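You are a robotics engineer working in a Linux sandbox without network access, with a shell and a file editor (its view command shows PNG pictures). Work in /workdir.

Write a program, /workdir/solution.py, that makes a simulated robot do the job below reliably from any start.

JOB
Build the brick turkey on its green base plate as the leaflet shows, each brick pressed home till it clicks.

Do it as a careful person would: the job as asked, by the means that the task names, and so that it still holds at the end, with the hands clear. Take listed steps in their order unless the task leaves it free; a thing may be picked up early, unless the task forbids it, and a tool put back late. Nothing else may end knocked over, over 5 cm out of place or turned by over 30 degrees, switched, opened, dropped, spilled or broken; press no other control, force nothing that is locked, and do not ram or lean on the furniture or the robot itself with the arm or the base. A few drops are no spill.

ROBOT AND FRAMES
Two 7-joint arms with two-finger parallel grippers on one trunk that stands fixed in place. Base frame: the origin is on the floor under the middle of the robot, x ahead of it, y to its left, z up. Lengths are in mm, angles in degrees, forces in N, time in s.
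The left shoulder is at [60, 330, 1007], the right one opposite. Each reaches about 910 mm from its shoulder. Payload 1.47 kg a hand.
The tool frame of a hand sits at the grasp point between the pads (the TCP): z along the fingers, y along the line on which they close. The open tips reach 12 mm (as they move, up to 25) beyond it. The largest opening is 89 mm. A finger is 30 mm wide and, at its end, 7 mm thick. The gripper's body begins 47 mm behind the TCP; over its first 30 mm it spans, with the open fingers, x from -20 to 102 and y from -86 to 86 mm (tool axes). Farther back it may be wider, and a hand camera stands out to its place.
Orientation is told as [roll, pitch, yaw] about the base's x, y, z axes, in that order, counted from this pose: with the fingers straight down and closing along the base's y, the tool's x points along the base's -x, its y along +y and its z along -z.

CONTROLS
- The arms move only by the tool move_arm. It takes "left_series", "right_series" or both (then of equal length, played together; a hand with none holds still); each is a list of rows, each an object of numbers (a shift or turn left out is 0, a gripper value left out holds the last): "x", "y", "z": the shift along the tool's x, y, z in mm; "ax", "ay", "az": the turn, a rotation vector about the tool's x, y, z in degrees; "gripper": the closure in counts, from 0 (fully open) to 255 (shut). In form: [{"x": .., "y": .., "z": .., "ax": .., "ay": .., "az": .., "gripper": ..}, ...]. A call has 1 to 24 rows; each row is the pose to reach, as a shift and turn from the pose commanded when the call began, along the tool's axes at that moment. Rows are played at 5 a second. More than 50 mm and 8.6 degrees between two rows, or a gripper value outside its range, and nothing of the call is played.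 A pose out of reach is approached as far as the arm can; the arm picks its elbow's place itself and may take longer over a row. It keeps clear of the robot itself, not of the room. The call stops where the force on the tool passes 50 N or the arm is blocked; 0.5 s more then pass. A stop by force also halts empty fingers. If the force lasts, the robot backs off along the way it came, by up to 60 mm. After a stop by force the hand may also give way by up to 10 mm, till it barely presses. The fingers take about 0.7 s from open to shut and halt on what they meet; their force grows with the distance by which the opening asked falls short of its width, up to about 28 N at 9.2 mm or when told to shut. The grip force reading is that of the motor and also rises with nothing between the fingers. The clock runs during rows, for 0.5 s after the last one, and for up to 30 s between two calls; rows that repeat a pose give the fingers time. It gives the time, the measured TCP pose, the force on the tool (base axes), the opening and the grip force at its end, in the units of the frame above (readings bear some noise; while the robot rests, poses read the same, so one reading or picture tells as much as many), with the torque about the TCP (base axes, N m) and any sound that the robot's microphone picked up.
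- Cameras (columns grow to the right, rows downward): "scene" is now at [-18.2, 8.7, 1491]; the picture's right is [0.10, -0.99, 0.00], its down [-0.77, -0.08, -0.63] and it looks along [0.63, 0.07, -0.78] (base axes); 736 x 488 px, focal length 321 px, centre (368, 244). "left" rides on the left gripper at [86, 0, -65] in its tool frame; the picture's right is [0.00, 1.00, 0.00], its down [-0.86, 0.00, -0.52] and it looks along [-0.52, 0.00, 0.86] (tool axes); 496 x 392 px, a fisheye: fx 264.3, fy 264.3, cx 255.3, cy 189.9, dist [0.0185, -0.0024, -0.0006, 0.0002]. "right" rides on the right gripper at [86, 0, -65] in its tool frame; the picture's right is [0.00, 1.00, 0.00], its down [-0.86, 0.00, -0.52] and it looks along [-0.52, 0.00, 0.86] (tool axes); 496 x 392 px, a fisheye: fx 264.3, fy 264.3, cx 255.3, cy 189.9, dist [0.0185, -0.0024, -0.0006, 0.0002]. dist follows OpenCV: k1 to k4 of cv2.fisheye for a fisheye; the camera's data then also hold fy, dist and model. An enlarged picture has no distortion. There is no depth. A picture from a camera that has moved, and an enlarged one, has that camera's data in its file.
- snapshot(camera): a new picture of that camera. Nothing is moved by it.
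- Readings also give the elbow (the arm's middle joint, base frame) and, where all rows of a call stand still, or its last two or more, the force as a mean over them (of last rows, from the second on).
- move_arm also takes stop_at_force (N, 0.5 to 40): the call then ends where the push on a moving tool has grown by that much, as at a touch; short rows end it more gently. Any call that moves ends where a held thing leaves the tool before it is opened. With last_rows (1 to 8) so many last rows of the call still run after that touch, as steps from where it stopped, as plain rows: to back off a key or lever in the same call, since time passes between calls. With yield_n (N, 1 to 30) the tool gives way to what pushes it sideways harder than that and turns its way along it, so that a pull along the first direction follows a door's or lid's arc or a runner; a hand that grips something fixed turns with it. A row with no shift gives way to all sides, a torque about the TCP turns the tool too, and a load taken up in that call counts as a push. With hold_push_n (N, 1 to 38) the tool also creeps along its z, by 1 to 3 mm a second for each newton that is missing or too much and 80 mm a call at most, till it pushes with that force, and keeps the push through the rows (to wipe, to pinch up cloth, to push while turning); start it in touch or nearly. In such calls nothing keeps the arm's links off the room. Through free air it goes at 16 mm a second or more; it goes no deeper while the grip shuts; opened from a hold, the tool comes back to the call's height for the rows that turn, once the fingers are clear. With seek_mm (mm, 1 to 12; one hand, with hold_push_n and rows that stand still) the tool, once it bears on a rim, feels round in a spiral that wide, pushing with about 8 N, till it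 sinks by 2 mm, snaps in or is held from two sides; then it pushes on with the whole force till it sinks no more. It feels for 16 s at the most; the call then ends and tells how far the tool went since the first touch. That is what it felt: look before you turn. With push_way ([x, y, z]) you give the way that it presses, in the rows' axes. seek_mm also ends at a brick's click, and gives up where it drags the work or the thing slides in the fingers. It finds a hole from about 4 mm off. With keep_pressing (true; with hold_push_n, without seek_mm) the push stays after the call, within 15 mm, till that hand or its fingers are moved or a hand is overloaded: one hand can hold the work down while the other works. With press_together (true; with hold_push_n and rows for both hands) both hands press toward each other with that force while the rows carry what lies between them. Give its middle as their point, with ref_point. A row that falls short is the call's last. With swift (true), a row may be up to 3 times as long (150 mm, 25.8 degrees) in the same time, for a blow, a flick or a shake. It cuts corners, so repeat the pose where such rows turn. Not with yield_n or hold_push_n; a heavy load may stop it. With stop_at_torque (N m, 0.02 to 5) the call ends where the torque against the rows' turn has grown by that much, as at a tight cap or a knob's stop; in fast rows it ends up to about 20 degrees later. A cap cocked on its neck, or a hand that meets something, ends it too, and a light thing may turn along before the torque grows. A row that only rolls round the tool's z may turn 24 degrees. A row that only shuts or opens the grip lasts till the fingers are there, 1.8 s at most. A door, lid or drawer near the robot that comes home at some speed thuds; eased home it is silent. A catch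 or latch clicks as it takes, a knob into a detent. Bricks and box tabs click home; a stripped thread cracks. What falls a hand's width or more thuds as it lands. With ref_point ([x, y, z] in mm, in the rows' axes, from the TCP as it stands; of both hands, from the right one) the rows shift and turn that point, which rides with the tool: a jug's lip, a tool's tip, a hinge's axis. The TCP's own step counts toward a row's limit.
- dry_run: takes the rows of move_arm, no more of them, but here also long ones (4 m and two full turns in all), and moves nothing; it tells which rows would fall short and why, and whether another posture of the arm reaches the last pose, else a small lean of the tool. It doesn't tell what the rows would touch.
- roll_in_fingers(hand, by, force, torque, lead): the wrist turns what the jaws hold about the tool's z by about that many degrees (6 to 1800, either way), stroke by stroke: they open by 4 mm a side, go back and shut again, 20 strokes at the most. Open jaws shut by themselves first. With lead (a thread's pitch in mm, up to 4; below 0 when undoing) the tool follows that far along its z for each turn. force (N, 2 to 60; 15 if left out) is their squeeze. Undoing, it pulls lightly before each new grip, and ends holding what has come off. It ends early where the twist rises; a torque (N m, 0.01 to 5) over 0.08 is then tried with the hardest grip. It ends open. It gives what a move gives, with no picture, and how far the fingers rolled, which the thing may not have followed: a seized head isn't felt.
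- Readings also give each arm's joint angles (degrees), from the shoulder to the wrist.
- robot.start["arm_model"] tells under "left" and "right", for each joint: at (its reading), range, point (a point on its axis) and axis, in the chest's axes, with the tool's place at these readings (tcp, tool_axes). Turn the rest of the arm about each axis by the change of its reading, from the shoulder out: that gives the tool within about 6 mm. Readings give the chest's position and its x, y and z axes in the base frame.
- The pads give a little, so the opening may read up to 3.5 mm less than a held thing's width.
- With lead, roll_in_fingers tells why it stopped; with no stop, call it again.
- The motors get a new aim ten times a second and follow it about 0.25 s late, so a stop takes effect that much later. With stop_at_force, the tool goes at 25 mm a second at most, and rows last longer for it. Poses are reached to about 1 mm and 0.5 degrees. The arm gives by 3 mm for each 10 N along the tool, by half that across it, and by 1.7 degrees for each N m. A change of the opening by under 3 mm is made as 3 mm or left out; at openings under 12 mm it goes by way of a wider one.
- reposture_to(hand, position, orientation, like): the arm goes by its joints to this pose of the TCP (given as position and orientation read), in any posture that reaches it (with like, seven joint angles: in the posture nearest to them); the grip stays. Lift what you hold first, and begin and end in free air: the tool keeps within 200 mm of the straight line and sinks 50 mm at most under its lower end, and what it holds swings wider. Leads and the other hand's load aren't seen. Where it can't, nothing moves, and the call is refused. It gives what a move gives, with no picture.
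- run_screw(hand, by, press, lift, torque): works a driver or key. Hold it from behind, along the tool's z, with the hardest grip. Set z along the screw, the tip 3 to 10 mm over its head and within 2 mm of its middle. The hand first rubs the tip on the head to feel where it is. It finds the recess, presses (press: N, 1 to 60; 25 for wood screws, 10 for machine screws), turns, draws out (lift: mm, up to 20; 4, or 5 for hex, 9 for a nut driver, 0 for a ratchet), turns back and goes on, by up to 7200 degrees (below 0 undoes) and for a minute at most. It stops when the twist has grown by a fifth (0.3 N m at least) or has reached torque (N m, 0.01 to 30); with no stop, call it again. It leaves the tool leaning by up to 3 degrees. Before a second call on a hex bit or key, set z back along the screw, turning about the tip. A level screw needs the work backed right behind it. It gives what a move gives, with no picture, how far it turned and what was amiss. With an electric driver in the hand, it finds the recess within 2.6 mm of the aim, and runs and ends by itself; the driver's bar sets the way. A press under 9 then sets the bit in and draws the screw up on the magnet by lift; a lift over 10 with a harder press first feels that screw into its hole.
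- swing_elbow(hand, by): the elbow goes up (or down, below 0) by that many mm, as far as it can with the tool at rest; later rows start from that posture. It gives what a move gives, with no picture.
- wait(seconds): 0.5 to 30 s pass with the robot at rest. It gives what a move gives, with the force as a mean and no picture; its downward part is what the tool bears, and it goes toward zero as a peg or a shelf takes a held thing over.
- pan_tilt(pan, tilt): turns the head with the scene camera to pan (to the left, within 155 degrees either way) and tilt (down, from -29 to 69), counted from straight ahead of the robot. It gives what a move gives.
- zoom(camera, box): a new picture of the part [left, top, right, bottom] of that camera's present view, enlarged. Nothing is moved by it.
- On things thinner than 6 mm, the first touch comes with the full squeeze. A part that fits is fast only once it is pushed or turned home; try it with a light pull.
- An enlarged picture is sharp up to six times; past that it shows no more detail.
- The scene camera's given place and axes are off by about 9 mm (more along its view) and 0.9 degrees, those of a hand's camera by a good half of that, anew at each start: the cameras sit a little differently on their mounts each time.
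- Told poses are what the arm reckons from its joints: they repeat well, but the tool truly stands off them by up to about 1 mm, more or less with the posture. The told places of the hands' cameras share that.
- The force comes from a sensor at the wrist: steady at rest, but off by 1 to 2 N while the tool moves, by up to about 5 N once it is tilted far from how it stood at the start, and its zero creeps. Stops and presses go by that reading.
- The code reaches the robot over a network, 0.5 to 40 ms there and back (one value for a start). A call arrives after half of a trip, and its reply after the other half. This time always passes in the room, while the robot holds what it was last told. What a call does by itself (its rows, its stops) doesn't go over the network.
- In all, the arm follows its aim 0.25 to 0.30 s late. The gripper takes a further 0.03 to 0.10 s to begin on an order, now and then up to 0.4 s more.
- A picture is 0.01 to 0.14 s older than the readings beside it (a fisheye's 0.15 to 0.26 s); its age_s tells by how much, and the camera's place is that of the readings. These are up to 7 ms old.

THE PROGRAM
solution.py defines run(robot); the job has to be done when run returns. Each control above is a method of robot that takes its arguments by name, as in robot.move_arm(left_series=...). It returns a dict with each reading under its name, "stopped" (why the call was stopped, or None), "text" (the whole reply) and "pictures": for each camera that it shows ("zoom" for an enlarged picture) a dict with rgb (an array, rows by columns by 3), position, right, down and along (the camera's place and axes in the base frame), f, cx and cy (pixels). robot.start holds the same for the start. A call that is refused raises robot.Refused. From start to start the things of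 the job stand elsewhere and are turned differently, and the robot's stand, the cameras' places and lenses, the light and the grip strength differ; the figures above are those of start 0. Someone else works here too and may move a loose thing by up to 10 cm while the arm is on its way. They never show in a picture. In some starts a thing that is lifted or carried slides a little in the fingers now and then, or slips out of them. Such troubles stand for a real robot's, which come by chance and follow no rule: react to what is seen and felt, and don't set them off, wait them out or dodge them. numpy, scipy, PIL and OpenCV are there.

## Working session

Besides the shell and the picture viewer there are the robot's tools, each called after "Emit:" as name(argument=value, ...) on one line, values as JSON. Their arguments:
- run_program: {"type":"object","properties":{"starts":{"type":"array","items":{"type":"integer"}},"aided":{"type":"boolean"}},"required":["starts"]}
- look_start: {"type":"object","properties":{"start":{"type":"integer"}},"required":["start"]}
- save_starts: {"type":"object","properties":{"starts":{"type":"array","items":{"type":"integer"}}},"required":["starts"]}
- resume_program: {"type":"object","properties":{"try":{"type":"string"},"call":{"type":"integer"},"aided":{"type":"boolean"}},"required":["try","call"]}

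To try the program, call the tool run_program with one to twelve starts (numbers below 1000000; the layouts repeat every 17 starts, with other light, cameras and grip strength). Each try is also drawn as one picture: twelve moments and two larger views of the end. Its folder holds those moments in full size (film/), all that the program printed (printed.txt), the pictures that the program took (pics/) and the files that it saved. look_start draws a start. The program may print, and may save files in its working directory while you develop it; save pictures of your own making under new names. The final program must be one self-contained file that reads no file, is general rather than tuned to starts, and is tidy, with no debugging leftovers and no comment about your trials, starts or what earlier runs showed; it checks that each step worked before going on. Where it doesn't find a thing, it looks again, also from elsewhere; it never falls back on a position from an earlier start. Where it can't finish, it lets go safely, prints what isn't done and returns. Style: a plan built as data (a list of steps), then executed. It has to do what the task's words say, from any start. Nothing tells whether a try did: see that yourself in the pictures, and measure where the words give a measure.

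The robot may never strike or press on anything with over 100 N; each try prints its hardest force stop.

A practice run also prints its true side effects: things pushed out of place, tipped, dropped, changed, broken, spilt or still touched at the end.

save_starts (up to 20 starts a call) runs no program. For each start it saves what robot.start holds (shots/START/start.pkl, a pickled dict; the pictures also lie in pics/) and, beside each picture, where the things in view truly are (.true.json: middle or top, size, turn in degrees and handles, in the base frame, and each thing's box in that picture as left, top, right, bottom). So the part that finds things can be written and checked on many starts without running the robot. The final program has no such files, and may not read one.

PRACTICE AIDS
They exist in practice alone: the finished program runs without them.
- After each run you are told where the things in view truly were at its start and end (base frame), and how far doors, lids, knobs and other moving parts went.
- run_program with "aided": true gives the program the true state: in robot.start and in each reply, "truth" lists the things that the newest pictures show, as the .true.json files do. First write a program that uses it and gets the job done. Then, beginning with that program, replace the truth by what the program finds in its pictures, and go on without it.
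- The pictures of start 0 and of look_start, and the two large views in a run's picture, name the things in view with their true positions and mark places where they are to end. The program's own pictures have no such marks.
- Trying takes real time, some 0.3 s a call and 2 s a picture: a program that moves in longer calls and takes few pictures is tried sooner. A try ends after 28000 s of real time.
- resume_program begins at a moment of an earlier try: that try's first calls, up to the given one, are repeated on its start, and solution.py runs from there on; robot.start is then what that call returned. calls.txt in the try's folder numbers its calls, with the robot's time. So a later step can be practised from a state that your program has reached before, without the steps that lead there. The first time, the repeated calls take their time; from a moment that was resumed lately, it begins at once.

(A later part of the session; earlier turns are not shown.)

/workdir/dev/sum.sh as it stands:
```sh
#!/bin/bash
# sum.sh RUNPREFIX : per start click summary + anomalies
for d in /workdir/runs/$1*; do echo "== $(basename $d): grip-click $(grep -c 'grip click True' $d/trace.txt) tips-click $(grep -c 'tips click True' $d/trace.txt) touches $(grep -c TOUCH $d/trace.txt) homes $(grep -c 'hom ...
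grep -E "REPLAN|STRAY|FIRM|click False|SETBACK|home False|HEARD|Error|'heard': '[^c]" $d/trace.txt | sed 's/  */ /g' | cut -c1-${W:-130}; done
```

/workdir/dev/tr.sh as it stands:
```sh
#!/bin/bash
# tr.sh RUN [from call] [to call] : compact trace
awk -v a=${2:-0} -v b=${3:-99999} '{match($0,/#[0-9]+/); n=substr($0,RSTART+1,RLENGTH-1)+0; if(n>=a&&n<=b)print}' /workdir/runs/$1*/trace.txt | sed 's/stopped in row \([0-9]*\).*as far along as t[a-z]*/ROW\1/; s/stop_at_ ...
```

Emit:
run_program(starts=[36,37,38,39,40,41,42,43,44,45,46,47])

```text
start 36: the program ran to its end; ended at 553 s after 342 calls; force stops 0; side effects: none; picture: runs/026_start36/film.png
truly, at the start (base frame, mm): green base plate middle [634.0, -4.0, 753.0], turned 148.0 degrees; orange two-by-four building plate middle [459.0, 227.0, 753.0], turned 89.0 degrees; brown two-by-four brick middle [413.0, -189.0, 760.0], turned 99.0 degrees; brown two-by-four brick middle [608.0, -395.0, 760.0], turned 94.0 degrees; red two-by-three brick middle [550.0, -253.0, 760.0], turned 80.0 degrees; red two-by-three brick middle [609.0, 263.0, 760.0], turned 94.0 degrees; brown two-by-four brick middle [584.0, -145.0, 760.0], turned 65.0 degrees; orange two-by-four brick middle [623.0, -299.0, 760.0], turned -159.0 degrees; orange two-by-four brick middle [540.0, 199.0, 760.0], turned -81.0 degrees; yellow two-by-four brick middle [444.0, 451.0, 752.0], turned 32.0 degrees; yellow two-by-two sloped brick middle [410.0, 80.0, 760.0], turned 32.0 degrees; yellow two-by-two sloped brick middle [649.0, 195.0, 760.0], turned -134.0 degrees; red two-by-two brick middle [520.0, 312.0, 760.0], turned -158.0 degrees; yellow two-by-three building plate middle [664.0, 338.0, 753.0], turned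 -30.0 degrees; brown two-by-two brick middle [591.0, 106.0, 760.0], turned 90.0 degrees; black round brick middle [515.0, 95.0, 760.0], turned 148.0 degrees
truly, at the end (base frame, mm): green base plate middle [592.0, 4.0, 753.0], turned 140.0 degrees; orange two-by-four building plate middle [612.0, 29.0, 760.0], turned 140.0 degrees; brown two-by-four brick middle [572.0, -21.0, 766.0], turned 140.0 degrees; brown two-by-four brick middle [592.0, 4.0, 766.0], turned 140.0 degrees; red two-by-three brick middle [590.0, -36.0, 785.0], turned 140.0 degrees; red two-by-three brick middle [553.0, -5.0, 785.0], turned 140.0 degrees; brown two-by-four brick middle [592.0, 4.0, 785.0], turned 140.0 degrees; orange two-by-four brick middle [547.0, 0.0, 805.0], turned -40.0 degrees; orange two-by-four brick middle [596.0, -41.0, 805.0], turned 140.0 degrees; yellow two-by-four brick middle [572.0, -21.0, 824.0], turned -40.0 degrees; yellow two-by-two sloped brick middle [609.0, -51.0, 824.0], turned -40.0 degrees; yellow two-by-two sloped brick middle [535.0, 10.0, 824.0], turned 140.0 degrees; red two-by-two brick middle [592.0, 4.0, 805.0], turned -130.0 degrees; yellow two-by-three building plate middle [597.0, 10.0, 817.0], turned 50.0 degrees; brown two-by-two brick middle [592.0, 4.0, 830.0], turned 50.0 degrees; black round brick middle [593.0, 4.0, 849.0], turned 140.0 degrees
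[393 #243] step 7 (yellow sloped brick): the yellow sloped brick isn't where it was
The turkey is built.

start 37: the program ran to its end; ended at 555 s after 352 calls; force stops 0; side effects: none; picture: runs/026_start37/film.png
truly, at the start (base frame, mm): green base plate middle [599.0, -30.0, 753.0], turned -133.0 degrees; orange two-by-four building plate middle [439.0, 244.0, 753.0], turned -105.0 degrees; brown two-by-four brick middle [415.0, -65.0, 760.0], turned 108.0 degrees; brown two-by-four brick middle [564.0, -363.0, 760.0], turned 23.0 degrees; red two-by-three brick middle [599.0, -207.0, 760.0], turned 165.0 degrees; red two-by-three brick middle [610.0, 178.0, 760.0], turned -58.0 degrees; brown two-by-four brick middle [560.0, -145.0, 760.0], turned -172.0 degrees; orange two-by-four brick middle [632.0, -287.0, 760.0], turned -166.0 degrees; orange two-by-four brick middle [410.0, 330.0, 760.0], turned -164.0 degrees; yellow two-by-four brick middle [542.0, 329.0, 760.0], turned -58.0 degrees; yellow two-by-two sloped brick middle [414.0, 38.0, 760.0], turned -5.0 degrees; yellow two-by-two sloped brick middle [655.0, 252.0, 760.0], turned 40.0 degrees; red two-by-two brick middle [616.0, 357.0, 760.0], turned -103.0 degrees; yellow two-by-three building plate middle [465.0, 420.0, 745.0], turned 84.0 degrees; brown two-by-two brick middle [614.0, 114.0, 760.0], turned 119.0 degrees; black round brick middle [523.0, 99.0, 760.0], turned 143.0 degrees
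truly, at the end (base frame, mm): green base plate middle [595.0, -32.0, 753.0], turned -135.0 degrees; orange two-by-four building plate middle [618.0, -55.0, 760.0], turned -135.0 degrees; brown two-by-four brick middle [572.0, -9.0, 766.0], turned 45.0 degrees; brown two-by-four brick middle [595.0, -32.0, 785.0], turned 45.0 degrees; red two-by-three brick middle [589.0, 8.0, 785.0], turned -135.0 degrees; red two-by-three brick middle [555.0, -26.0, 785.0], turned -135.0 degrees; brown two-by-four brick middle [595.0, -32.0, 766.0], turned -135.0 degrees; orange two-by-four brick middle [550.0, -32.0, 804.0], turned -135.0 degrees; orange two-by-four brick middle [595.0, 13.0, 805.0], turned -135.0 degrees; yellow two-by-four brick middle [572.0, -9.0, 824.0], turned -135.0 degrees; yellow two-by-two sloped brick middle [538.0, -43.0, 824.0], turned -135.0 degrees; yellow two-by-two sloped brick middle [606.0, 25.0, 824.0], turned 45.0 degrees; red two-by-two brick middle [595.0, -32.0, 805.0], turned -45.0 degrees; yellow two-by-three building plate middle [601.0, -38.0, 817.0], turned -45.0 degrees; brown two-by-two brick middle [595.0, -32.0, 830.0], turned 45.0 degrees; black round brick middle [595.0, -32.0, 849.0], turned -135.0 degrees
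The turkey is built.

start 38: the program ran to its end; ended at 607 s after 371 calls; force stops 0; side effects: none; picture: runs/026_start38/film.png
truly, at the start (base frame, mm): green base plate middle [629.0, -100.0, 753.0], turned 149.0 degrees; orange two-by-four building plate middle [759.0, 131.0, 753.0], turned -7.0 degrees; brown two-by-four brick middle [536.0, -239.0, 760.0], turned 23.0 degrees; brown two-by-four brick middle [588.0, -409.0, 760.0], turned -138.0 degrees; red two-by-three brick middle [515.0, -350.0, 760.0], turned 58.0 degrees; red two-by-three brick middle [726.0, 200.0, 760.0], turned 67.0 degrees; brown two-by-four brick middle [699.0, -224.0, 760.0], turned 167.0 degrees; orange two-by-four brick middle [724.0, -317.0, 760.0], turned 143.0 degrees; orange two-by-four brick middle [624.0, 162.0, 760.0], turned 88.0 degrees; yellow two-by-four brick middle [566.0, 380.0, 752.0], turned 175.0 degrees; yellow two-by-two sloped brick middle [535.0, 39.0, 760.0], turned 119.0 degrees; yellow two-by-two sloped brick middle [525.0, 118.0, 760.0], turned -141.0 degrees; red two-by-two brick middle [671.0, 284.0, 760.0], turned 69.0 degrees; yellow two-by-three building plate middle [526.0, 295.0, 753.0], turned 148.0 degrees; brown two-by-two brick middle [691.0, 56.0, 760.0], turned 90.0 degrees; black round brick middle [596.0, 45.0, 760.0], turned 63.0 degrees
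truly, at the end (base frame, mm): green base plate middle [568.0, -52.0, 753.0], turned 147.0 degrees; orange two-by-four building plate middle [585.0, -25.0, 760.0], turned -33.0 degrees; brown two-by-four brick middle [568.0, -52.0, 785.0], turned -33.0 degrees; brown two-by-four brick middle [550.0, -79.0, 766.0], turned -33.0 degrees; red two-by-three brick middle [570.0, -92.0, 785.0], turned 147.0 degrees; red two-by-three brick middle [530.0, -66.0, 785.0], turned 147.0 degrees; brown two-by-four brick middle [568.0, -52.0, 766.0], turned 147.0 degrees; orange two-by-four brick middle [577.0, -96.0, 805.0], turned 147.0 degrees; orange two-by-four brick middle [523.0, -62.0, 804.0], turned 147.0 degrees; yellow two-by-four brick middle [550.0, -79.0, 824.0], turned 147.0 degrees; yellow two-by-two sloped brick middle [510.0, -53.0, 824.0], turned 147.0 degrees; yellow two-by-two sloped brick middle [590.0, -105.0, 824.0], turned -33.0 degrees; red two-by-two brick middle [568.0, -52.0, 805.0], turned 147.0 degrees; yellow two-by-three building plate middle [572.0, -46.0, 817.0], turned -123.0 degrees; brown two-by-two brick middle [568.0, -52.0, 830.0], turned 57.0 degrees; black round brick middle [568.0, -53.0, 849.0], turned 57.0 degrees
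The turkey is built.

start 39: the program ran to its end; ended at 511 s after 331 calls; force stops 0; side effects: none; picture: runs/026_start39/film.png
truly, at the start (base frame, mm): green base plate middle [516.0, -42.0, 753.0], turned -172.0 degrees; orange two-by-four building plate middle [626.0, 266.0, 753.0], turned 42.0 degrees; brown two-by-four brick middle [360.0, -195.0, 760.0], turned 29.0 degrees; brown two-by-four brick middle [417.0, -423.0, 760.0], turned -22.0 degrees; red two-by-three brick middle [499.0, -272.0, 760.0], turned -113.0 degrees; red two-by-three brick middle [362.0, 163.0, 760.0], turned 101.0 degrees; brown two-by-four brick middle [482.0, -150.0, 760.0], turned 110.0 degrees; orange two-by-four brick middle [375.0, -285.0, 760.0], turned -106.0 degrees; orange two-by-four brick middle [457.0, 208.0, 760.0], turned 88.0 degrees; yellow two-by-four brick middle [394.0, 350.0, 760.0], turned 89.0 degrees; yellow two-by-two sloped brick middle [346.0, 14.0, 760.0], turned 124.0 degrees; yellow two-by-two sloped brick middle [626.0, 160.0, 760.0], turned -81.0 degrees; red two-by-two brick middle [532.0, 352.0, 760.0], turned 10.0 degrees; yellow two-by-three building plate middle [522.0, 448.0, 745.0], turned -146.0 degrees; brown two-by-two brick middle [484.0, 98.0, 760.0], turned 90.0 degrees; black round brick middle [433.0, 81.0, 760.0], turned -75.0 degrees
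truly, at the end (base frame, mm): green base plate middle [512.0, -44.0, 753.0], turned -172.0 degrees; orange two-by-four building plate middle [517.0, -76.0, 760.0], turned 8.0 degrees; brown two-by-four brick middle [507.0, -13.0, 766.0], turned 8.0 degrees; brown two-by-four brick middle [512.0, -45.0, 785.0], turned 8.0 degrees; red two-by-three brick middle [531.0, -9.0, 785.0], turned -172.0 degrees; red two-by-three brick middle [484.0, -16.0, 785.0], turned -172.0 degrees; brown two-by-four brick middle [512.0, -44.0, 766.0], turned -172.0 degrees; orange two-by-four brick middle [476.0, -18.0, 804.0], turned 8.0 degrees; orange two-by-four brick middle [539.0, -8.0, 805.0], turned 8.0 degrees; yellow two-by-four brick middle [507.0, -13.0, 824.0], turned 8.0 degrees; yellow two-by-two sloped brick middle [555.0, -6.0, 824.0], turned 9.0 degrees; yellow two-by-two sloped brick middle [460.0, -20.0, 824.0], turned -172.0 degrees; red two-by-two brick middle [512.0, -45.0, 805.0], turned 9.0 degrees; yellow two-by-three building plate middle [513.0, -53.0, 817.0], turned 99.0 degrees; brown two-by-two brick middle [512.0, -45.0, 830.0], turned 8.0 degrees; black round brick middle [512.0, -45.0, 849.0], turned 9.0 degrees
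The turkey is built.

start 40: the program ran to its end; ended at 529 s after 354 calls; force stops 0; side effects: none; picture: runs/026_start40/film.png
truly, at the start (base frame, mm): green base plate middle [457.0, -39.0, 753.0], turned -98.0 degrees; orange two-by-four building plate middle [408.0, 155.0, 753.0], turned -94.0 degrees; brown two-by-four brick middle [386.0, -211.0, 760.0], turned -6.0 degrees; brown two-by-four brick middle [438.0, -427.0, 760.0], turned 10.0 degrees; red two-by-three brick middle [524.0, -317.0, 760.0], turned 28.0 degrees; red two-by-three brick middle [513.0, 151.0, 760.0], turned 41.0 degrees; brown two-by-four brick middle [494.0, -197.0, 760.0], turned 126.0 degrees; orange two-by-four brick middle [379.0, -315.0, 760.0], turned -103.0 degrees; orange two-by-four brick middle [590.0, 113.0, 760.0], turned 148.0 degrees; yellow two-by-four brick middle [566.0, 293.0, 760.0], turned 36.0 degrees; yellow two-by-two sloped brick middle [413.0, 88.0, 760.0], turned 85.0 degrees; yellow two-by-two sloped brick middle [630.0, 195.0, 760.0], turned 32.0 degrees; red two-by-two brick middle [516.0, 367.0, 752.0], turned -96.0 degrees; yellow two-by-three building plate middle [485.0, 282.0, 753.0], turned -41.0 degrees; brown two-by-two brick middle [572.0, 48.0, 760.0], turned 16.0 degrees; black round brick middle [482.0, 66.0, 760.0], turned -94.0 degrees
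truly, at the end (base frame, mm): green base plate middle [451.0, -42.0, 753.0], turned -98.0 degrees; orange two-by-four building plate middle [482.0, -46.0, 760.0], turned -98.0 degrees; brown two-by-four brick middle [451.0, -42.0, 766.0], turned 82.0 degrees; brown two-by-four brick middle [451.0, -42.0, 785.0], turned 82.0 degrees; red two-by-three brick middle [422.0, -14.0, 785.0], turned 82.0 degrees; red two-by-three brick middle [416.0, -61.0, 785.0], turned 82.0 degrees; brown two-by-four brick middle [419.0, -37.0, 766.0], turned 82.0 degrees; orange two-by-four brick middle [415.0, -69.0, 804.0], turned -98.0 degrees; orange two-by-four brick middle [423.0, -6.0, 804.0], turned -98.0 degrees; yellow two-by-four brick middle [419.0, -37.0, 824.0], turned 82.0 degrees; yellow two-by-two sloped brick middle [425.0, 10.0, 824.0], turned 82.0 degrees; yellow two-by-two sloped brick middle [413.0, -85.0, 824.0], turned -98.0 degrees; red two-by-two brick middle [451.0, -42.0, 804.0], turned 172.0 degrees; yellow two-by-three building plate middle [459.0, -43.0, 817.0], turned -8.0 degrees; brown two-by-two brick middle [451.0, -42.0, 830.0], turned -7.0 degrees; black round brick middle [451.0, -42.0, 849.0], turned -98.0 degrees
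The turkey is built.

start 41: the program ran to its end; ended at 527 s after 338 calls; force stops 0; side effects: none; picture: runs/026_start41/film.png
truly, at the start (base frame, mm): green base plate middle [564.0, -7.0, 753.0], turned -154.0 degrees; orange two-by-four building plate middle [509.0, 227.0, 753.0], turned 89.0 degrees; brown two-by-four brick middle [464.0, -157.0, 760.0], turned 160.0 degrees; brown two-by-four brick middle [554.0, -401.0, 760.0], turned -87.0 degrees; red two-by-three brick middle [629.0, -231.0, 760.0], turned 66.0 degrees; red two-by-three brick middle [661.0, 207.0, 760.0], turned 94.0 degrees; brown two-by-four brick middle [636.0, -154.0, 760.0], turned 64.0 degrees; orange two-by-four brick middle [483.0, -407.0, 760.0], turned -149.0 degrees; orange two-by-four brick middle [574.0, 212.0, 760.0], turned 88.0 degrees; yellow two-by-four brick middle [698.0, 370.0, 760.0], turned -110.0 degrees; yellow two-by-two sloped brick middle [442.0, 363.0, 756.0], turned 83.0 degrees; yellow two-by-two sloped brick middle [724.0, 175.0, 760.0], turned 160.0 degrees; red two-by-two brick middle [601.0, 420.0, 752.0], turned -6.0 degrees; yellow two-by-three building plate middle [707.0, 276.0, 753.0], turned 117.0 degrees; brown two-by-two brick middle [641.0, 106.0, 760.0], turned 90.0 degrees; black round brick middle [573.0, 126.0, 760.0], turned -92.0 degrees
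truly, at the end (base frame, mm): green base plate middle [563.0, -6.0, 753.0], turned -156.0 degrees; orange two-by-four building plate middle [577.0, -36.0, 760.0], turned 24.0 degrees; brown two-by-four brick middle [563.0, -6.0, 766.0], turned -156.0 degrees; brown two-by-four brick middle [550.0, 23.0, 766.0], turned 24.0 degrees; red two-by-three brick middle [528.0, 13.0, 785.0], turned 24.0 degrees; red two-by-three brick middle [572.0, 33.0, 785.0], turned 24.0 degrees; brown two-by-four brick middle [563.0, -6.0, 785.0], turned 24.0 degrees; orange two-by-four brick middle [521.0, 10.0, 804.0], turned -156.0 degrees; orange two-by-four brick middle [579.0, 36.0, 805.0], turned 24.0 degrees; yellow two-by-four brick middle [550.0, 23.0, 824.0], turned -156.0 degrees; yellow two-by-two sloped brick middle [506.0, 3.0, 824.0], turned -156.0 degrees; yellow two-by-two sloped brick middle [594.0, 42.0, 824.0], turned 24.0 degrees; red two-by-two brick middle [563.0, -6.0, 805.0], turned 24.0 degrees; yellow two-by-three building plate middle [567.0, -14.0, 817.0], turned 114.0 degrees; brown two-by-two brick middle [563.0, -6.0, 830.0], turned 24.0 degrees; black round brick middle [563.0, -7.0, 849.0], turned 114.0 degrees
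The turkey is built.

start 42: the program ran to its end; ended at 770 s after 454 calls; force stops 0; side effects: none; picture: runs/026_start42/film.png
truly, at the start (base frame, mm): green base plate middle [667.0, 95.0, 753.0], turned -95.0 degrees; orange two-by-four building plate middle [469.0, 407.0, 753.0], turned 154.0 degrees; brown two-by-four brick middle [496.0, 133.0, 760.0], turned -71.0 degrees; brown two-by-four brick middle [626.0, -251.0, 760.0], turned 85.0 degrees; red two-by-three brick middle [690.0, -178.0, 760.0], turned -50.0 degrees; red two-by-three brick middle [722.0, 285.0, 760.0], turned 62.0 degrees; brown two-by-four brick middle [611.0, -69.0, 760.0], turned -97.0 degrees; orange two-by-four brick middle [539.0, -139.0, 760.0], turned -64.0 degrees; orange two-by-four brick middle [561.0, 363.0, 760.0], turned 56.0 degrees; yellow two-by-four brick middle [705.0, 421.0, 760.0], turned 172.0 degrees; yellow two-by-two sloped brick middle [441.0, 218.0, 757.0], turned 144.0 degrees; yellow two-by-two sloped brick middle [659.0, 316.0, 760.0], turned -75.0 degrees; red two-by-two brick middle [700.0, 473.0, 760.0], turned -11.0 degrees; yellow two-by-three building plate middle [570.0, 490.0, 750.0], turned 93.0 degrees; brown two-by-two brick middle [641.0, 206.0, 760.0], turned 90.0 degrees; black round brick middle [540.0, -59.0, 760.0], turned -123.0 degrees
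truly, at the end (base frame, mm): green base plate middle [578.0, 52.0, 753.0], turned -96.0 degrees; orange two-by-four building plate middle [610.0, 49.0, 760.0], turned 84.0 degrees; brown two-by-four brick middle [546.0, 55.0, 766.0], turned -96.0 degrees; brown two-by-four brick middle [578.0, 52.0, 785.0], turned 84.0 degrees; red two-by-three brick middle [548.0, 79.0, 785.0], turned -96.0 degrees; red two-by-three brick middle [544.0, 31.0, 785.0], turned 84.0 degrees; brown two-by-four brick middle [578.0, 52.0, 766.0], turned -96.0 degrees; orange two-by-four brick middle [543.0, 23.0, 805.0], turned -96.0 degrees; orange two-by-four brick middle [549.0, 87.0, 805.0], turned 84.0 degrees; yellow two-by-four brick middle [546.0, 55.0, 824.0], turned 84.0 degrees; yellow two-by-two sloped brick middle [551.0, 103.0, 824.0], turned 85.0 degrees; yellow two-by-two sloped brick middle [541.0, 7.0, 824.0], turned -96.0 degrees; red two-by-two brick middle [578.0, 52.0, 805.0], turned -96.0 degrees; yellow two-by-three building plate middle [586.0, 51.0, 817.0], turned 174.0 degrees; brown two-by-two brick middle [617.0, 136.0, 760.0], turned 88.0 degrees; black round brick middle [540.0, -59.0, 760.0], turned -123.0 degrees
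[467 #310] step 9 (yellow 2x3 plate): stopped in row 10 (left hand): the held thing left the tool; the commanded pose is now the measured one
[530 #353] step 10 (brown 2x2 brick): stopped in row 9 (left hand): the held thing left the tool; the commanded pose is now the measured one
[574 #370] step 10 (brown 2x2 brick): the brown 2x2 brick isn't where it was
[610 #387] step 10 (brown 2x2 brick): the brown 2x2 brick isn't where it was
[621 #395] step 10 (brown 2x2 brick): no brown 2x2 brick can be taken
[676 #409] step 10 (brown 2x2 brick): the brown 2x2 brick isn't where it was
[716 #425] step 10 (brown 2x2 brick): the brown 2x2 brick isn't where it was
[763 #447] step 10 (brown 2x2 brick): the brown 2x2 brick isn't where it was
[766 #454] step 10 (brown 2x2 brick): no brown 2x2 brick can be taken
Not done: step 10 (brown 2x2 brick), step 11 (black round brick)

start 43: the program ran to its end; ended at 570 s after 363 calls; force stops 0; side effects: none; picture: runs/026_start43/film.png
truly, at the start (base frame, mm): green base plate middle [601.0, 4.0, 753.0], turned -126.0 degrees; orange two-by-four building plate middle [681.0, 279.0, 753.0], turned -156.0 degrees; brown two-by-four brick middle [407.0, -117.0, 760.0], turned 83.0 degrees; brown two-by-four brick middle [543.0, -341.0, 760.0], turned 76.0 degrees; red two-by-three brick middle [657.0, -157.0, 760.0], turned 118.0 degrees; red two-by-three brick middle [457.0, 273.0, 760.0], turned 66.0 degrees; brown two-by-four brick middle [585.0, -124.0, 760.0], turned 168.0 degrees; orange two-by-four brick middle [427.0, -305.0, 760.0], turned -44.0 degrees; orange two-by-four brick middle [588.0, 317.0, 760.0], turned 88.0 degrees; yellow two-by-four brick middle [493.0, 395.0, 760.0], turned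 -131.0 degrees; yellow two-by-two sloped brick middle [395.0, 403.0, 757.0], turned 7.0 degrees; yellow two-by-two sloped brick middle [609.0, 226.0, 760.0], turned -147.0 degrees; red two-by-two brick middle [625.0, 478.0, 752.0], turned 69.0 degrees; yellow two-by-three building plate middle [458.0, 483.0, 745.0], turned -41.0 degrees; brown two-by-two brick middle [617.0, 169.0, 760.0], turned -104.0 degrees; black round brick middle [560.0, 140.0, 760.0], turned -87.0 degrees
truly, at the end (base frame, mm): green base plate middle [598.0, 2.0, 753.0], turned -127.0 degrees; orange two-by-four building plate middle [624.0, -17.0, 760.0], turned -127.0 degrees; brown two-by-four brick middle [598.0, 2.0, 766.0], turned 53.0 degrees; brown two-by-four brick middle [598.0, 2.0, 785.0], turned 53.0 degrees; red two-by-three brick middle [587.0, 40.0, 785.0], turned 53.0 degrees; red two-by-three brick middle [558.0, 2.0, 785.0], turned 53.0 degrees; brown two-by-four brick middle [573.0, 21.0, 766.0], turned -127.0 degrees; orange two-by-four brick middle [554.0, -5.0, 805.0], turned 53.0 degrees; orange two-by-four brick middle [592.0, 47.0, 805.0], turned 53.0 degrees; yellow two-by-four brick middle [573.0, 21.0, 824.0], turned -127.0 degrees; yellow two-by-two sloped brick middle [544.0, -17.0, 824.0], turned -127.0 degrees; yellow two-by-two sloped brick middle [601.0, 59.0, 824.0], turned 53.0 degrees; red two-by-two brick middle [598.0, 2.0, 805.0], turned 143.0 degrees; yellow two-by-three building plate middle [605.0, -3.0, 817.0], turned -37.0 degrees; brown two-by-two brick middle [599.0, 2.0, 830.0], turned -127.0 degrees; black round brick middle [599.0, 2.0, 849.0], turned -127.0 degrees
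The turkey is built.

start 44: the program ran to its end; ended at 530 s after 348 calls; force stops 0; side effects: none; picture: runs/026_start44/film.png
truly, at the start (base frame, mm): green base plate middle [555.0, -25.0, 753.0], turned 90.0 degrees; orange two-by-four building plate middle [459.0, 227.0, 753.0], turned 89.0 degrees; brown two-by-four brick middle [427.0, -194.0, 760.0], turned 117.0 degrees; brown two-by-four brick middle [503.0, -499.0, 752.0], turned 151.0 degrees; red two-by-three brick middle [481.0, -275.0, 760.0], turned -61.0 degrees; red two-by-three brick middle [620.0, 267.0, 760.0], turned 120.0 degrees; brown two-by-four brick middle [556.0, -137.0, 760.0], turned 121.0 degrees; orange two-by-four brick middle [617.0, -273.0, 760.0], turned 139.0 degrees; orange two-by-four brick middle [550.0, 193.0, 760.0], turned 161.0 degrees; yellow two-by-four brick middle [683.0, 311.0, 760.0], turned -100.0 degrees; yellow two-by-two sloped brick middle [396.0, 203.0, 757.0], turned -111.0 degrees; yellow two-by-two sloped brick middle [625.0, 197.0, 760.0], turned 176.0 degrees; red two-by-two brick middle [622.0, 341.0, 760.0], turned -167.0 degrees; yellow two-by-three building plate middle [643.0, 431.0, 745.0], turned 23.0 degrees; brown two-by-two brick middle [610.0, 93.0, 760.0], turned -88.0 degrees; black round brick middle [499.0, 83.0, 760.0], turned 115.0 degrees
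truly, at the end (base frame, mm): green base plate middle [546.0, -27.0, 753.0], turned 90.0 degrees; orange two-by-four building plate middle [578.0, -26.0, 760.0], turned 90.0 degrees; brown two-by-four brick middle [546.0, -27.0, 766.0], turned -90.0 degrees; brown two-by-four brick middle [546.0, -27.0, 785.0], turned 90.0 degrees; red two-by-three brick middle [513.0, -3.0, 785.0], turned -90.0 degrees; red two-by-three brick middle [514.0, -51.0, 785.0], turned 90.0 degrees; brown two-by-four brick middle [514.0, -27.0, 766.0], turned 90.0 degrees; orange two-by-four brick middle [514.0, -59.0, 805.0], turned 90.0 degrees; orange two-by-four brick middle [513.0, 5.0, 804.0], turned 90.0 degrees; yellow two-by-four brick middle [514.0, -27.0, 824.0], turned -90.0 degrees; yellow two-by-two sloped brick middle [514.0, -75.0, 824.0], turned -90.0 degrees; yellow two-by-two sloped brick middle [513.0, 21.0, 824.0], turned 90.0 degrees; red two-by-two brick middle [546.0, -27.0, 805.0], turned -180.0 degrees; yellow two-by-three building plate middle [554.0, -26.0, 817.0], turned 0.0 degrees; brown two-by-two brick middle [546.0, -27.0, 830.0], turned -90.0 degrees; black round brick middle [546.0, -26.0, 849.0], turned 0.0 degrees
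The turkey is built.

start 45: the program ran to its end; ended at 624 s after 395 calls; force stops 0; side effects: none; picture: runs/026_start45/film.png
truly, at the start (base frame, mm): green base plate middle [624.0, 136.0, 753.0], turned 133.0 degrees; orange two-by-four building plate middle [696.0, 391.0, 753.0], turned -78.0 degrees; brown two-by-four brick middle [490.0, 219.0, 760.0], turned 72.0 degrees; brown two-by-four brick middle [622.0, -260.0, 760.0], turned 18.0 degrees; red two-by-three brick middle [666.0, -167.0, 760.0], turned 25.0 degrees; red two-by-three brick middle [705.0, 315.0, 760.0], turned -41.0 degrees; brown two-by-four brick middle [580.0, -4.0, 760.0], turned -30.0 degrees; orange two-by-four brick middle [472.0, -160.0, 760.0], turned -75.0 degrees; orange two-by-four brick middle [545.0, 365.0, 760.0], turned 84.0 degrees; yellow two-by-four brick middle [530.0, 539.0, 758.0], turned -111.0 degrees; yellow two-by-two sloped brick middle [447.0, 43.0, 757.0], turned 74.0 degrees; yellow two-by-two sloped brick middle [641.0, 324.0, 760.0], turned 92.0 degrees; red two-by-two brick middle [700.0, 475.0, 760.0], turned 107.0 degrees; yellow two-by-three building plate middle [665.0, 603.0, 745.0], turned -53.0 degrees; brown two-by-two brick middle [641.0, 256.0, 760.0], turned 90.0 degrees; black round brick middle [586.0, 282.0, 760.0], turned -158.0 degrees
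truly, at the end (base frame, mm): green base plate middle [548.0, 79.0, 753.0], turned 132.0 degrees; orange two-by-four building plate middle [571.0, 101.0, 760.0], turned -48.0 degrees; brown two-by-four brick middle [548.0, 79.0, 766.0], turned 132.0 degrees; brown two-by-four brick middle [548.0, 79.0, 785.0], turned -48.0 degrees; red two-by-three brick middle [508.0, 75.0, 785.0], turned 132.0 degrees; red two-by-three brick middle [540.0, 40.0, 785.0], turned -48.0 degrees; brown two-by-four brick middle [524.0, 57.0, 766.0], turned -48.0 degrees; orange two-by-four brick middle [546.0, 34.0, 805.0], turned -48.0 degrees; orange two-by-four brick middle [503.0, 81.0, 804.0], turned 132.0 degrees; yellow two-by-four brick middle [524.0, 57.0, 824.0], turned 132.0 degrees; yellow two-by-two sloped brick middle [492.0, 93.0, 824.0], turned 132.0 degrees; yellow two-by-two sloped brick middle [557.0, 22.0, 824.0], turned -48.0 degrees; red two-by-two brick middle [548.0, 79.0, 805.0], turned -138.0 degrees; yellow two-by-three building plate middle [554.0, 84.0, 817.0], turned -138.0 degrees; brown two-by-two brick middle [548.0, 79.0, 830.0], turned 42.0 degrees; black round brick middle [548.0, 79.0, 849.0], turned -138.0 degrees
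[358 #225] step 7 (yellow 2x4 brick): stopped in row 7 (left hand): the held thing left the tool; the commanded pose is now the measured one
[476 #301] step 8 (red 2x2 brick): stopped in row 7 (left hand): the held thing left the tool; the commanded pose is now the measured one
[500 #315] step 8 (red 2x2 brick): stopped in row 15 (left hand): the held thing left the tool; the commanded pose is now the measured one
The turkey is built.

start 46: the program ran to its end; ended at 637 s after 404 calls; force stops 0; side effects: none; picture: runs/026_start46/film.png
truly, at the start (base frame, mm): green base plate middle [687.0, -89.0, 753.0], turned -134.0 degrees; orange two-by-four building plate middle [559.0, 177.0, 753.0], turned 89.0 degrees; brown two-by-four brick middle [493.0, -242.0, 757.0], turned -72.0 degrees; brown two-by-four brick middle [684.0, -422.0, 760.0], turned 72.0 degrees; red two-by-three brick middle [681.0, -304.0, 760.0], turned -119.0 degrees; red two-by-three brick middle [697.0, 110.0, 760.0], turned -15.0 degrees; brown two-by-four brick middle [664.0, -221.0, 760.0], turned 10.0 degrees; orange two-by-four brick middle [512.0, -334.0, 760.0], turned 39.0 degrees; orange two-by-four brick middle [624.0, 162.0, 760.0], turned 88.0 degrees; yellow two-by-four brick middle [568.0, 396.0, 752.0], turned 10.0 degrees; yellow two-by-two sloped brick middle [531.0, -10.0, 760.0], turned 88.0 degrees; yellow two-by-two sloped brick middle [777.0, 151.0, 760.0], turned 120.0 degrees; red two-by-two brick middle [790.0, 297.0, 760.0], turned 138.0 degrees; yellow two-by-three building plate middle [555.0, 273.0, 753.0], turned -91.0 degrees; brown two-by-two brick middle [725.0, 56.0, 760.0], turned -71.0 degrees; black round brick middle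 [623.0, 76.0, 760.0], turned -92.0 degrees
truly, at the end (base frame, mm): green base plate middle [588.0, -36.0, 753.0], turned -129.0 degrees; orange two-by-four building plate middle [613.0, -56.0, 760.0], turned 51.0 degrees; brown two-by-four brick middle [588.0, -36.0, 785.0], turned -129.0 degrees; brown two-by-four brick middle [588.0, -36.0, 766.0], turned 51.0 degrees; red two-by-three brick middle [548.0, -35.0, 785.0], turned -129.0 degrees; red two-by-three brick middle [578.0, 3.0, 785.0], turned 51.0 degrees; brown two-by-four brick middle [563.0, -16.0, 766.0], turned 51.0 degrees; orange two-by-four brick middle [583.0, 9.0, 805.0], turned 51.0 degrees; orange two-by-four brick middle [543.0, -41.0, 804.0], turned 51.0 degrees; yellow two-by-four brick middle [563.0, -16.0, 824.0], turned 51.0 degrees; yellow two-by-two sloped brick middle [533.0, -54.0, 824.0], turned -129.0 degrees; yellow two-by-two sloped brick middle [593.0, 21.0, 824.0], turned 51.0 degrees; red two-by-two brick middle [588.0, -36.0, 805.0], turned 141.0 degrees; yellow two-by-three building plate middle [594.0, -41.0, 817.0], turned -39.0 degrees; brown two-by-two brick middle [588.0, -36.0, 830.0], turned -39.0 degrees; black round brick middle [588.0, -36.0, 849.0], turned 141.0 degrees
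The turkey is built.

start 47: the program ran to its end; ended at 632 s after 389 calls; force stops 0; side effects: none; picture: runs/026_start47/film.png
truly, at the start (base frame, mm): green base plate middle [659.0, -85.0, 753.0], turned 61.0 degrees; orange two-by-four building plate middle [740.0, 133.0, 753.0], turned -171.0 degrees; brown two-by-four brick middle [526.0, -91.0, 760.0], turned -4.0 degrees; brown two-by-four brick middle [582.0, -438.0, 760.0], turned 84.0 degrees; red two-by-three brick middle [498.0, -323.0, 760.0], turned 111.0 degrees; red two-by-three brick middle [680.0, 213.0, 760.0], turned 119.0 degrees; brown two-by-four brick middle [534.0, -199.0, 760.0], turned -15.0 degrees; orange two-by-four brick middle [668.0, -278.0, 760.0], turned -33.0 degrees; orange two-by-four brick middle [647.0, 130.0, 760.0], turned 144.0 degrees; yellow two-by-four brick middle [722.0, 298.0, 760.0], turned -82.0 degrees; yellow two-by-two sloped brick middle [516.0, 27.0, 760.0], turned 153.0 degrees; yellow two-by-two sloped brick middle [466.0, 160.0, 760.0], turned 45.0 degrees; red two-by-two brick middle [577.0, 238.0, 760.0], turned -36.0 degrees; yellow two-by-three building plate middle [516.0, 350.0, 750.0], turned 52.0 degrees; brown two-by-two brick middle [641.0, 56.0, 760.0], turned 90.0 degrees; black round brick middle [573.0, 76.0, 760.0], turned -92.0 degrees
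truly, at the end (base frame, mm): green base plate middle [570.0, -50.0, 753.0], turned 62.0 degrees; orange two-by-four building plate middle [598.0, -65.0, 760.0], turned -118.0 degrees; brown two-by-four brick middle [542.0, -34.0, 766.0], turned 62.0 degrees; brown two-by-four brick middle [570.0, -50.0, 785.0], turned 62.0 degrees; red two-by-three brick middle [530.0, -56.0, 785.0], turned 62.0 degrees; red two-by-three brick middle [553.0, -13.0, 785.0], turned 62.0 degrees; brown two-by-four brick middle [570.0, -50.0, 766.0], turned -118.0 degrees; orange two-by-four brick middle [527.0, -63.0, 805.0], turned 62.0 degrees; orange two-by-four brick middle [557.0, -6.0, 804.0], turned -118.0 degrees; yellow two-by-four brick middle [542.0, -34.0, 824.0], turned -118.0 degrees; yellow two-by-two sloped brick middle [565.0, 8.0, 824.0], turned 62.0 degrees; yellow two-by-two sloped brick middle [519.0, -77.0, 824.0], turned -118.0 degrees; red two-by-two brick middle [570.0, -50.0, 804.0], turned -28.0 degrees; yellow two-by-three building plate middle [577.0, -54.0, 817.0], turned -28.0 degrees; brown two-by-two brick middle [570.0, -50.0, 830.0], turned 62.0 degrees; black round brick middle [570.0, -50.0, 849.0], turned 152.0 degrees
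[346 #210] step 6 (orange 2x4 brick): stopped in row 7 (left hand): the held thing left the tool; the commanded pose is now the measured one
[531 #326] step 9 (yellow 2x3 plate): stopped in row 10 (left hand): the held thing left the tool; the commanded pose is now the measured one
The turkey is built.
```

```bash
cd /workdir/dev; W=200 ./tr.sh 026_start42 345 460 | grep -v "move " | grep -v "loose black" | cut -c1-190; ./sum.sh 026 | grep -v "STRAY\|step 2 " | cut -c1-150 | head -70
```

```text
[520 #345] PRESSED step 9 (yellow 2x3 plate) tips click True 
[521 #346] home True [22.5, 28.0, 6.9, 95.3, -3.5, 56.9, 24.7]
[521 #346] do step 10 (brown 2x2 brick)
[521 #346] pick
[521 #346] way left brown 2x2 brick [639.8 205. 745.6] yaw 89.9 tilt [-0.1 -0.9] cost 21 opening 43.4
[524 #349] spot brown 2x2 brick 1 ('0.88 0.93', [0.4, -0.4, -0.2, 0.6, 0.8, 0.1], '[640.2 204.6 745.4] yaw 90.0 tilt [ 0.5 -0. ]')
[528 #352] held [ 2. -0. -32.2] yaw -90.3 tilt [-0.1 0.2] [10.5, 37.6, 1.9, 96.4, -1.5, 46.1, 13.4]
[528 #352] attach step 10 (brown 2x2 brick)
[530 #353] SETBACK in attach stopped in row 9 (left hand): the held thing left the tool; the commanded pose is now the measured one
[530 #353] empty
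[531 #354] survey
[536 #358] spot green base plate 14 ('0.82 0.84', [-0.9, -0.0, 1.3, -0.1, -0.1, -0.1], '[575.5 51.2 746.6] yaw 84.4 tilt [-0. -0.]')
[536 #361] base [575.5 51.2 746.6] yaw 84.4 tilt [-0. -0.] level 745.35
[536 #361] loose brown 2x2 brick [441.7 368. 763.2] yaw -96.0 tilt [ 0.1 -122.6]
[536 #361] do step 10 (brown 2x2 brick)
[536 #361] relocate step 10 (brown 2x2 brick)
[536 #361] pick
[536 #361] way right brown 2x2 brick [441.7 368. 763.2] yaw -96.0 tilt [ 0.1 -122.6] cost 849 opening 43.4
[560 #365] spot brown 2x2 brick 1 None
[560 #365] REPLAN
[560 #365] pick
[560 #365] way left brown 2x2 brick [404.9 356.5 752.2] yaw 88.6 tilt [-0.3 31.9] cost 323 opening 43.4
[574 #370] spot brown 2x2 brick 1 None
[574 #370] SETBACK in pick the brown 2x2 brick isn't where it was
[574 #370] empty
[576 #371] survey
[579 #374] spot green base plate 14 ('0.82 0.84', [-0.1, 0.0, 0.0, 0.0, 0.0, 0.0], '[575.5 51.3 746.7] yaw 84.5 tilt [-0. -0.]')
[579 #377] base [575.5 51.3 746.7] yaw 84.5 tilt [-0. -0.] level 745.35
[579 #377] loose brown 2x2 brick [441.7 368. 763.3] yaw -96.0 tilt [ 0.1 -122.6]
[579 #377] do step 10 (brown 2x2 brick)
[579 #377] relocate step 10 (brown 2x2 brick)
[579 #377] pick
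[579 #377] way right brown 2x2 brick [441.7 368. 763.3] yaw -96.0 tilt [ 0.1 -122.6] cost 954 opening 43.4
[603 #381] spot brown 2x2 brick 1 ('0.53 0.53', [12.2, 11.6, 2.3, 6.2, -21.1, 1.9], '[453.9 379.6 765.6] yaw -110.5 tilt [ -11.9 -143. ]')
[607 #384] spot brown 2x2 brick 1 ('0.53 0.53', [-11.9, 5.5, 2.3, 0.9, -12.7, 1.3], '[442.1 385.1 767.9] yaw -117.2 tilt [ -19.5 -154.8]')
[610 #387] spot brown 2x2 brick 1 None
[610 #387] SETBACK in pick the brown 2x2 brick isn't where it was
[610 #387] empty
[612 #388] survey
[621 #392] spot green base plate 14 ('0.83 0.85', [0.0, -0.1, -0.0, 0.0, -0.0, -0.0], '[575.5 51.2 746.6] yaw 84.4 tilt [-0. -0.]')
[621 #395] base [575.5 51.2 746.6] yaw 84.4 tilt [-0. -0.] level 745.35
[621 #395] loose brown 2x2 brick [784.8 589.1 764.1] yaw -88.2 tilt [ 1.8 -136.8]
[621 #395] do step 10 (brown 2x2 brick)
[621 #395] relocate step 10 (brown 2x2 brick)
[621 #395] SETBACK in do no brown 2x2 brick can be taken
[621 #395] empty
[621 #395] survey
[621 #397] spot green base plate 14 ('0.83 0.85', [-0.0, 0.0, 0.0, 0.0, -0.0, -0.0], '[575.5 51.2 746.7] yaw 84.4 tilt [-0. -0.]')
[621 #400] base [575.5 51.2 746.7] yaw 84.4 tilt [-0. -0.] level 745.35
[621 #400] loose brown 2x2 brick [441.7 368. 763.3] yaw -96.0 tilt [ 0.2 -122.7]
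[621 #400] do step 10 (brown 2x2 brick)
[621 #400] relocate step 10 (brown 2x2 brick)
[621 #400] pick
[621 #400] way right brown 2x2 brick [441.7 368. 763.3] yaw -96.0 tilt [ 0.2 -122.7] cost 995 opening 43.4
[662 #404] spot brown 2x2 brick 1 None
[662 #404] REPLAN
[662 #404] pick
[662 #404] way left brown 2x2 brick [402.2 359. 754.5] yaw 94.2 tilt [-0.1 32.3] cost 398 opening 43.4
[676 #409] spot brown 2x2 brick 1 None
[676 #409] SETBACK in pick the brown 2x2 brick isn't where it was
[676 #409] empty
[678 #410] survey
[680 #413] spot green base plate 14 ('0.83 0.85', [0.1, 0.0, -0.0, -0.0, 0.0, 0.0], '[575.5 51.3 746.7] yaw 84.4 tilt [-0. -0.]')
[680 #416] base [575.5 51.3 746.7] yaw 84.4 tilt [-0. -0.] level 745.35
[680 #416] loose brown 2x2 brick [441.7 368. 763.3] yaw -96.1 tilt [ 0.1 -122.6]
[680 #416] do step 10 (brown 2x2 brick)
[680 #416] relocate step 10 (brown 2x2 brick)
[680 #416] pick
[680 #416] way right brown 2x2 brick [441.7 368. 763.3] yaw -96.1 tilt [ 0.1 -122.6] cost 911 opening 43.4
[702 #420] spot brown 2x2 brick 1 None
[702 #420] REPLAN
[702 #420] pick
[702 #420] way left brown 2x2 brick [406.1 357.3 750. ] yaw 92.2 tilt [ 0.1 30.6] cost 676 opening 43.4
[716 #425] spot brown 2x2 brick 1 None
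[716 #425] SETBACK in pick the brown 2x2 brick isn't where it was
[716 #425] empty
[718 #426] survey
[720 #429] spot green base plate 14 ('0.82 0.85', [0.0, -0.0, -0.0, -0.0, -0.0, -0.0], '[575.6 51.2 746.6] yaw 84.4 tilt [-0. -0.]')
[720 #432] base [575.6 51.2 746.6] yaw 84.4 tilt [-0. -0.] level 745.35
[720 #432] loose brown 2x2 brick [441.7 368. 763.3] yaw -96.1 tilt [ 0.1 -122.6]
[720 #432] do step 10 (brown 2x2 brick)
[720 #432] relocate step 10 (brown 2x2 brick)
[720 #432] pick
[720 #432] way right brown 2x2 brick [441.7 368. 763.3] yaw -96.1 tilt [ 0.1 -122.6] cost 1189 opening 43.4
[742 #436] spot brown 2x2 brick 1 None
[742 #436] REPLAN
[742 #436] pick
[742 #436] way left brown 2x2 brick [402.6 360.1 752.6] yaw 0.1 tilt [-0.4 30.9] cost 451 opening 43.4
[754 #441] spot brown 2x2 brick 1 None
[754 #441] REPLAN
[754 #441] relocate step 10 (brown 2x2 brick)
[754 #441] pick
[754 #441] way left brown 2x2 brick [401.8 379. 773.2] yaw -21.3 tilt [136.6 -7. ] cost 1235 opening 43.4
[759 #444] spot brown 2x2 brick 1 ('0.54 0.54', [-2.0, -2.8, 0.1, -23.3, -1.4, 1.5], '[399.7 376.2 773.3] yaw -16.0 tilt [113.5 0. ]')
[763 #447] spot brown 2x2 brick 1 None
[763 #447] SETBACK in pick the brown 2x2 brick isn't where it was
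[763 #447] empty
[764 #448] survey
[766 #451] spot green base plate 14 ('0.83 0.85', [-0.1, -0.0, 0.0, 0.0, 0.0, 0.0], '[575.5 51.2 746.6] yaw 84.5 tilt [-0. -0.]')
[766 #454] base [575.5 51.2 746.6] yaw 84.5 tilt [-0. -0.] level 745.35
[766 #454] loose brown 2x2 brick [785.6 668.6 763.9] yaw -89.9 tilt [ -0.6 -135.8]
[766 #454] do step 10 (brown 2x2 brick)
[766 #454] relocate step 10 (brown 2x2 brick)
[766 #454] SETBACK in do no brown 2x2 brick can be taken
[766 #454] empty
== 026_start36: grip-click 14 tips-click 1 touches 15 homes 15 setdowns 0
[393 #243] SETBACK in pick the yellow sloped brick isn't where it was
== 026_start37: grip-click 13 tips-click 2 touches 16 homes 15 setdowns 0
[193 #120] PRESSED step 3 (brown 2x4 brick) grip click False [-0.24 -1.26 -1.37 -0.87 0.24 0.09]
== 026_start38: grip-click 14 tips-click 1 touches 16 homes 15 setdowns 2
[548 #328] PRESSED step 10 (brown 2x2 brick) grip click False [-0.76 0.14 3.1 0.17 0.25 -0.05]
[551 #332] home False [41.0, 36.2, -6.1, 78.7, 4.2, 64.8, 91.3]
== 026_start39: grip-click 13 tips-click 2 touches 15 homes 15 setdowns 0
[442 #287] PRESSED step 9 (yellow 2x3 plate) grip click False [-0.5 0.92 0.09 -0.16 -0.55 0.06]
== 026_start40: grip-click 14 tips-click 1 touches 16 homes 15 setdowns 0
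[372 #245] PRESSED step 7 (yellow sloped brick) grip click False [-0.39 0.14 3.38 -0.02 0.25 -0.1 ]
[375 #249] home False [29.9, 20.1, 22.2, 106.0, -8.8, 55.2, -42.3]
== 026_start41: grip-click 13 tips-click 2 touches 15 homes 15 setdowns 0
[366 #234] PRESSED step 7 (yellow sloped brick) grip click False [-0.02 0.7 -0.13 -0.59 0.15 -0.05]
== 026_start42: grip-click 10 tips-click 3 touches 13 homes 13 setdowns 0
[379 #248] PRESSED step 7 (yellow sloped brick) grip click False [-0.23 0.32 3.48 -0.38 -0.05 -0.31]
[428 #287] REPLAN
[467 #310] SETBACK in attach stopped in row 10 (left hand): the held thing left the tool; the commanded pose is now the measured o
[508 #336] PRESSED step 9 (yellow 2x3 plate) grip click False [ 0.28 -0.04 0.28 -0.18 0.28 -0.09]
[530 #353] move l 11 [591.5, 70.7, 880.8] [-0.1, 0.0, 175.5] F [-0.4, -0.8, 0.4] w 0.0 21.9 stopped in row 9 (left hand): the held
[530 #353] SETBACK in attach stopped in row 9 (left hand): the held thing left the tool; the commanded pose is now the measured on
[560 #365] REPLAN
[574 #370] SETBACK in pick the brown 2x2 brick isn't where it was
[610 #387] SETBACK in pick the brown 2x2 brick isn't where it was
[621 #395] SETBACK in do no brown 2x2 brick can be taken
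[662 #404] REPLAN
[676 #409] SETBACK in pick the brown 2x2 brick isn't where it was
[702 #420] REPLAN
[716 #425] SETBACK in pick the brown 2x2 brick isn't where it was
[742 #436] REPLAN
[754 #441] REPLAN
[763 #447] SETBACK in pick the brown 2x2 brick isn't where it was
[766 #454] SETBACK in do no brown 2x2 brick can be taken
== 026_start43: grip-click 12 tips-click 3 touches 16 homes 15 setdowns 0
[142 #91] PRESSED step 3 (brown 2x4 brick) grip click False [ 0.49 0.23 -3.03 -0.52 0.01 -0.35]
[182 #116] PRESSED step 3 (brown 2x4 brick) grip click False [-0.1 -1.02 -3.84 -0.95 -0.08 -0.18]
== 026_start44: grip-click 14 tips-click 1 touches 16 homes 15 setdowns 1
== 026_start45: grip-click 13 tips-click 2 touches 15 homes 15 setdowns 1
[358 #225] SETBACK in attach stopped in row 7 (left hand): the held thing left the tool; the commanded pose is now the measured on
[451 #283] PRESSED step 7 (yellow sloped brick) grip click False [ 0.42 0.65 3.16 -0.01 0.33 0.05]
[476 #301] SETBACK in attach stopped in row 7 (left hand): the held thing left the tool; the commanded pose is now the measured on
[500 #315] move l 20 [599.8, 140.9, 884.3] [0.0, -0.3, -161.0] F [0.1, -0.2, 0.4] w 0.0 20.4 stopped in row 15 (left hand): the he
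[500 #315] SETBACK in attach stopped in row 15 (left hand): the held thing left the tool; the commanded pose is now the measured o
== 026_start46: grip-click 13 tips-click 2 touches 17 homes 15 setdowns 3
[284 #176] PRESSED step 5 (brown 2x4 brick) grip click False [-0.78 -0.46 0.93 -0.81 -0.29 0.25]
[570 #358] PRESSED step 10 (brown 2x2 brick) grip click False [ 0.06 -1.23 2.15 -0.51 -0.22 0.15]
[573 #362] home False [30.6, 35.7, 5.9, 79.4, -4.1, 65.0, -2.0]
== 026_start47: grip-click 14 tips-click 1 touches 16 homes 15 setdowns 1
[346 #210] SETBACK in attach stopped in row 7 (left hand): the held thing left the tool; the commanded pose is now the measured on
[531 #326] SETBACK in attach stopped in row 10 (left hand): the held thing left the tool; the commanded pose is now the measured o
```

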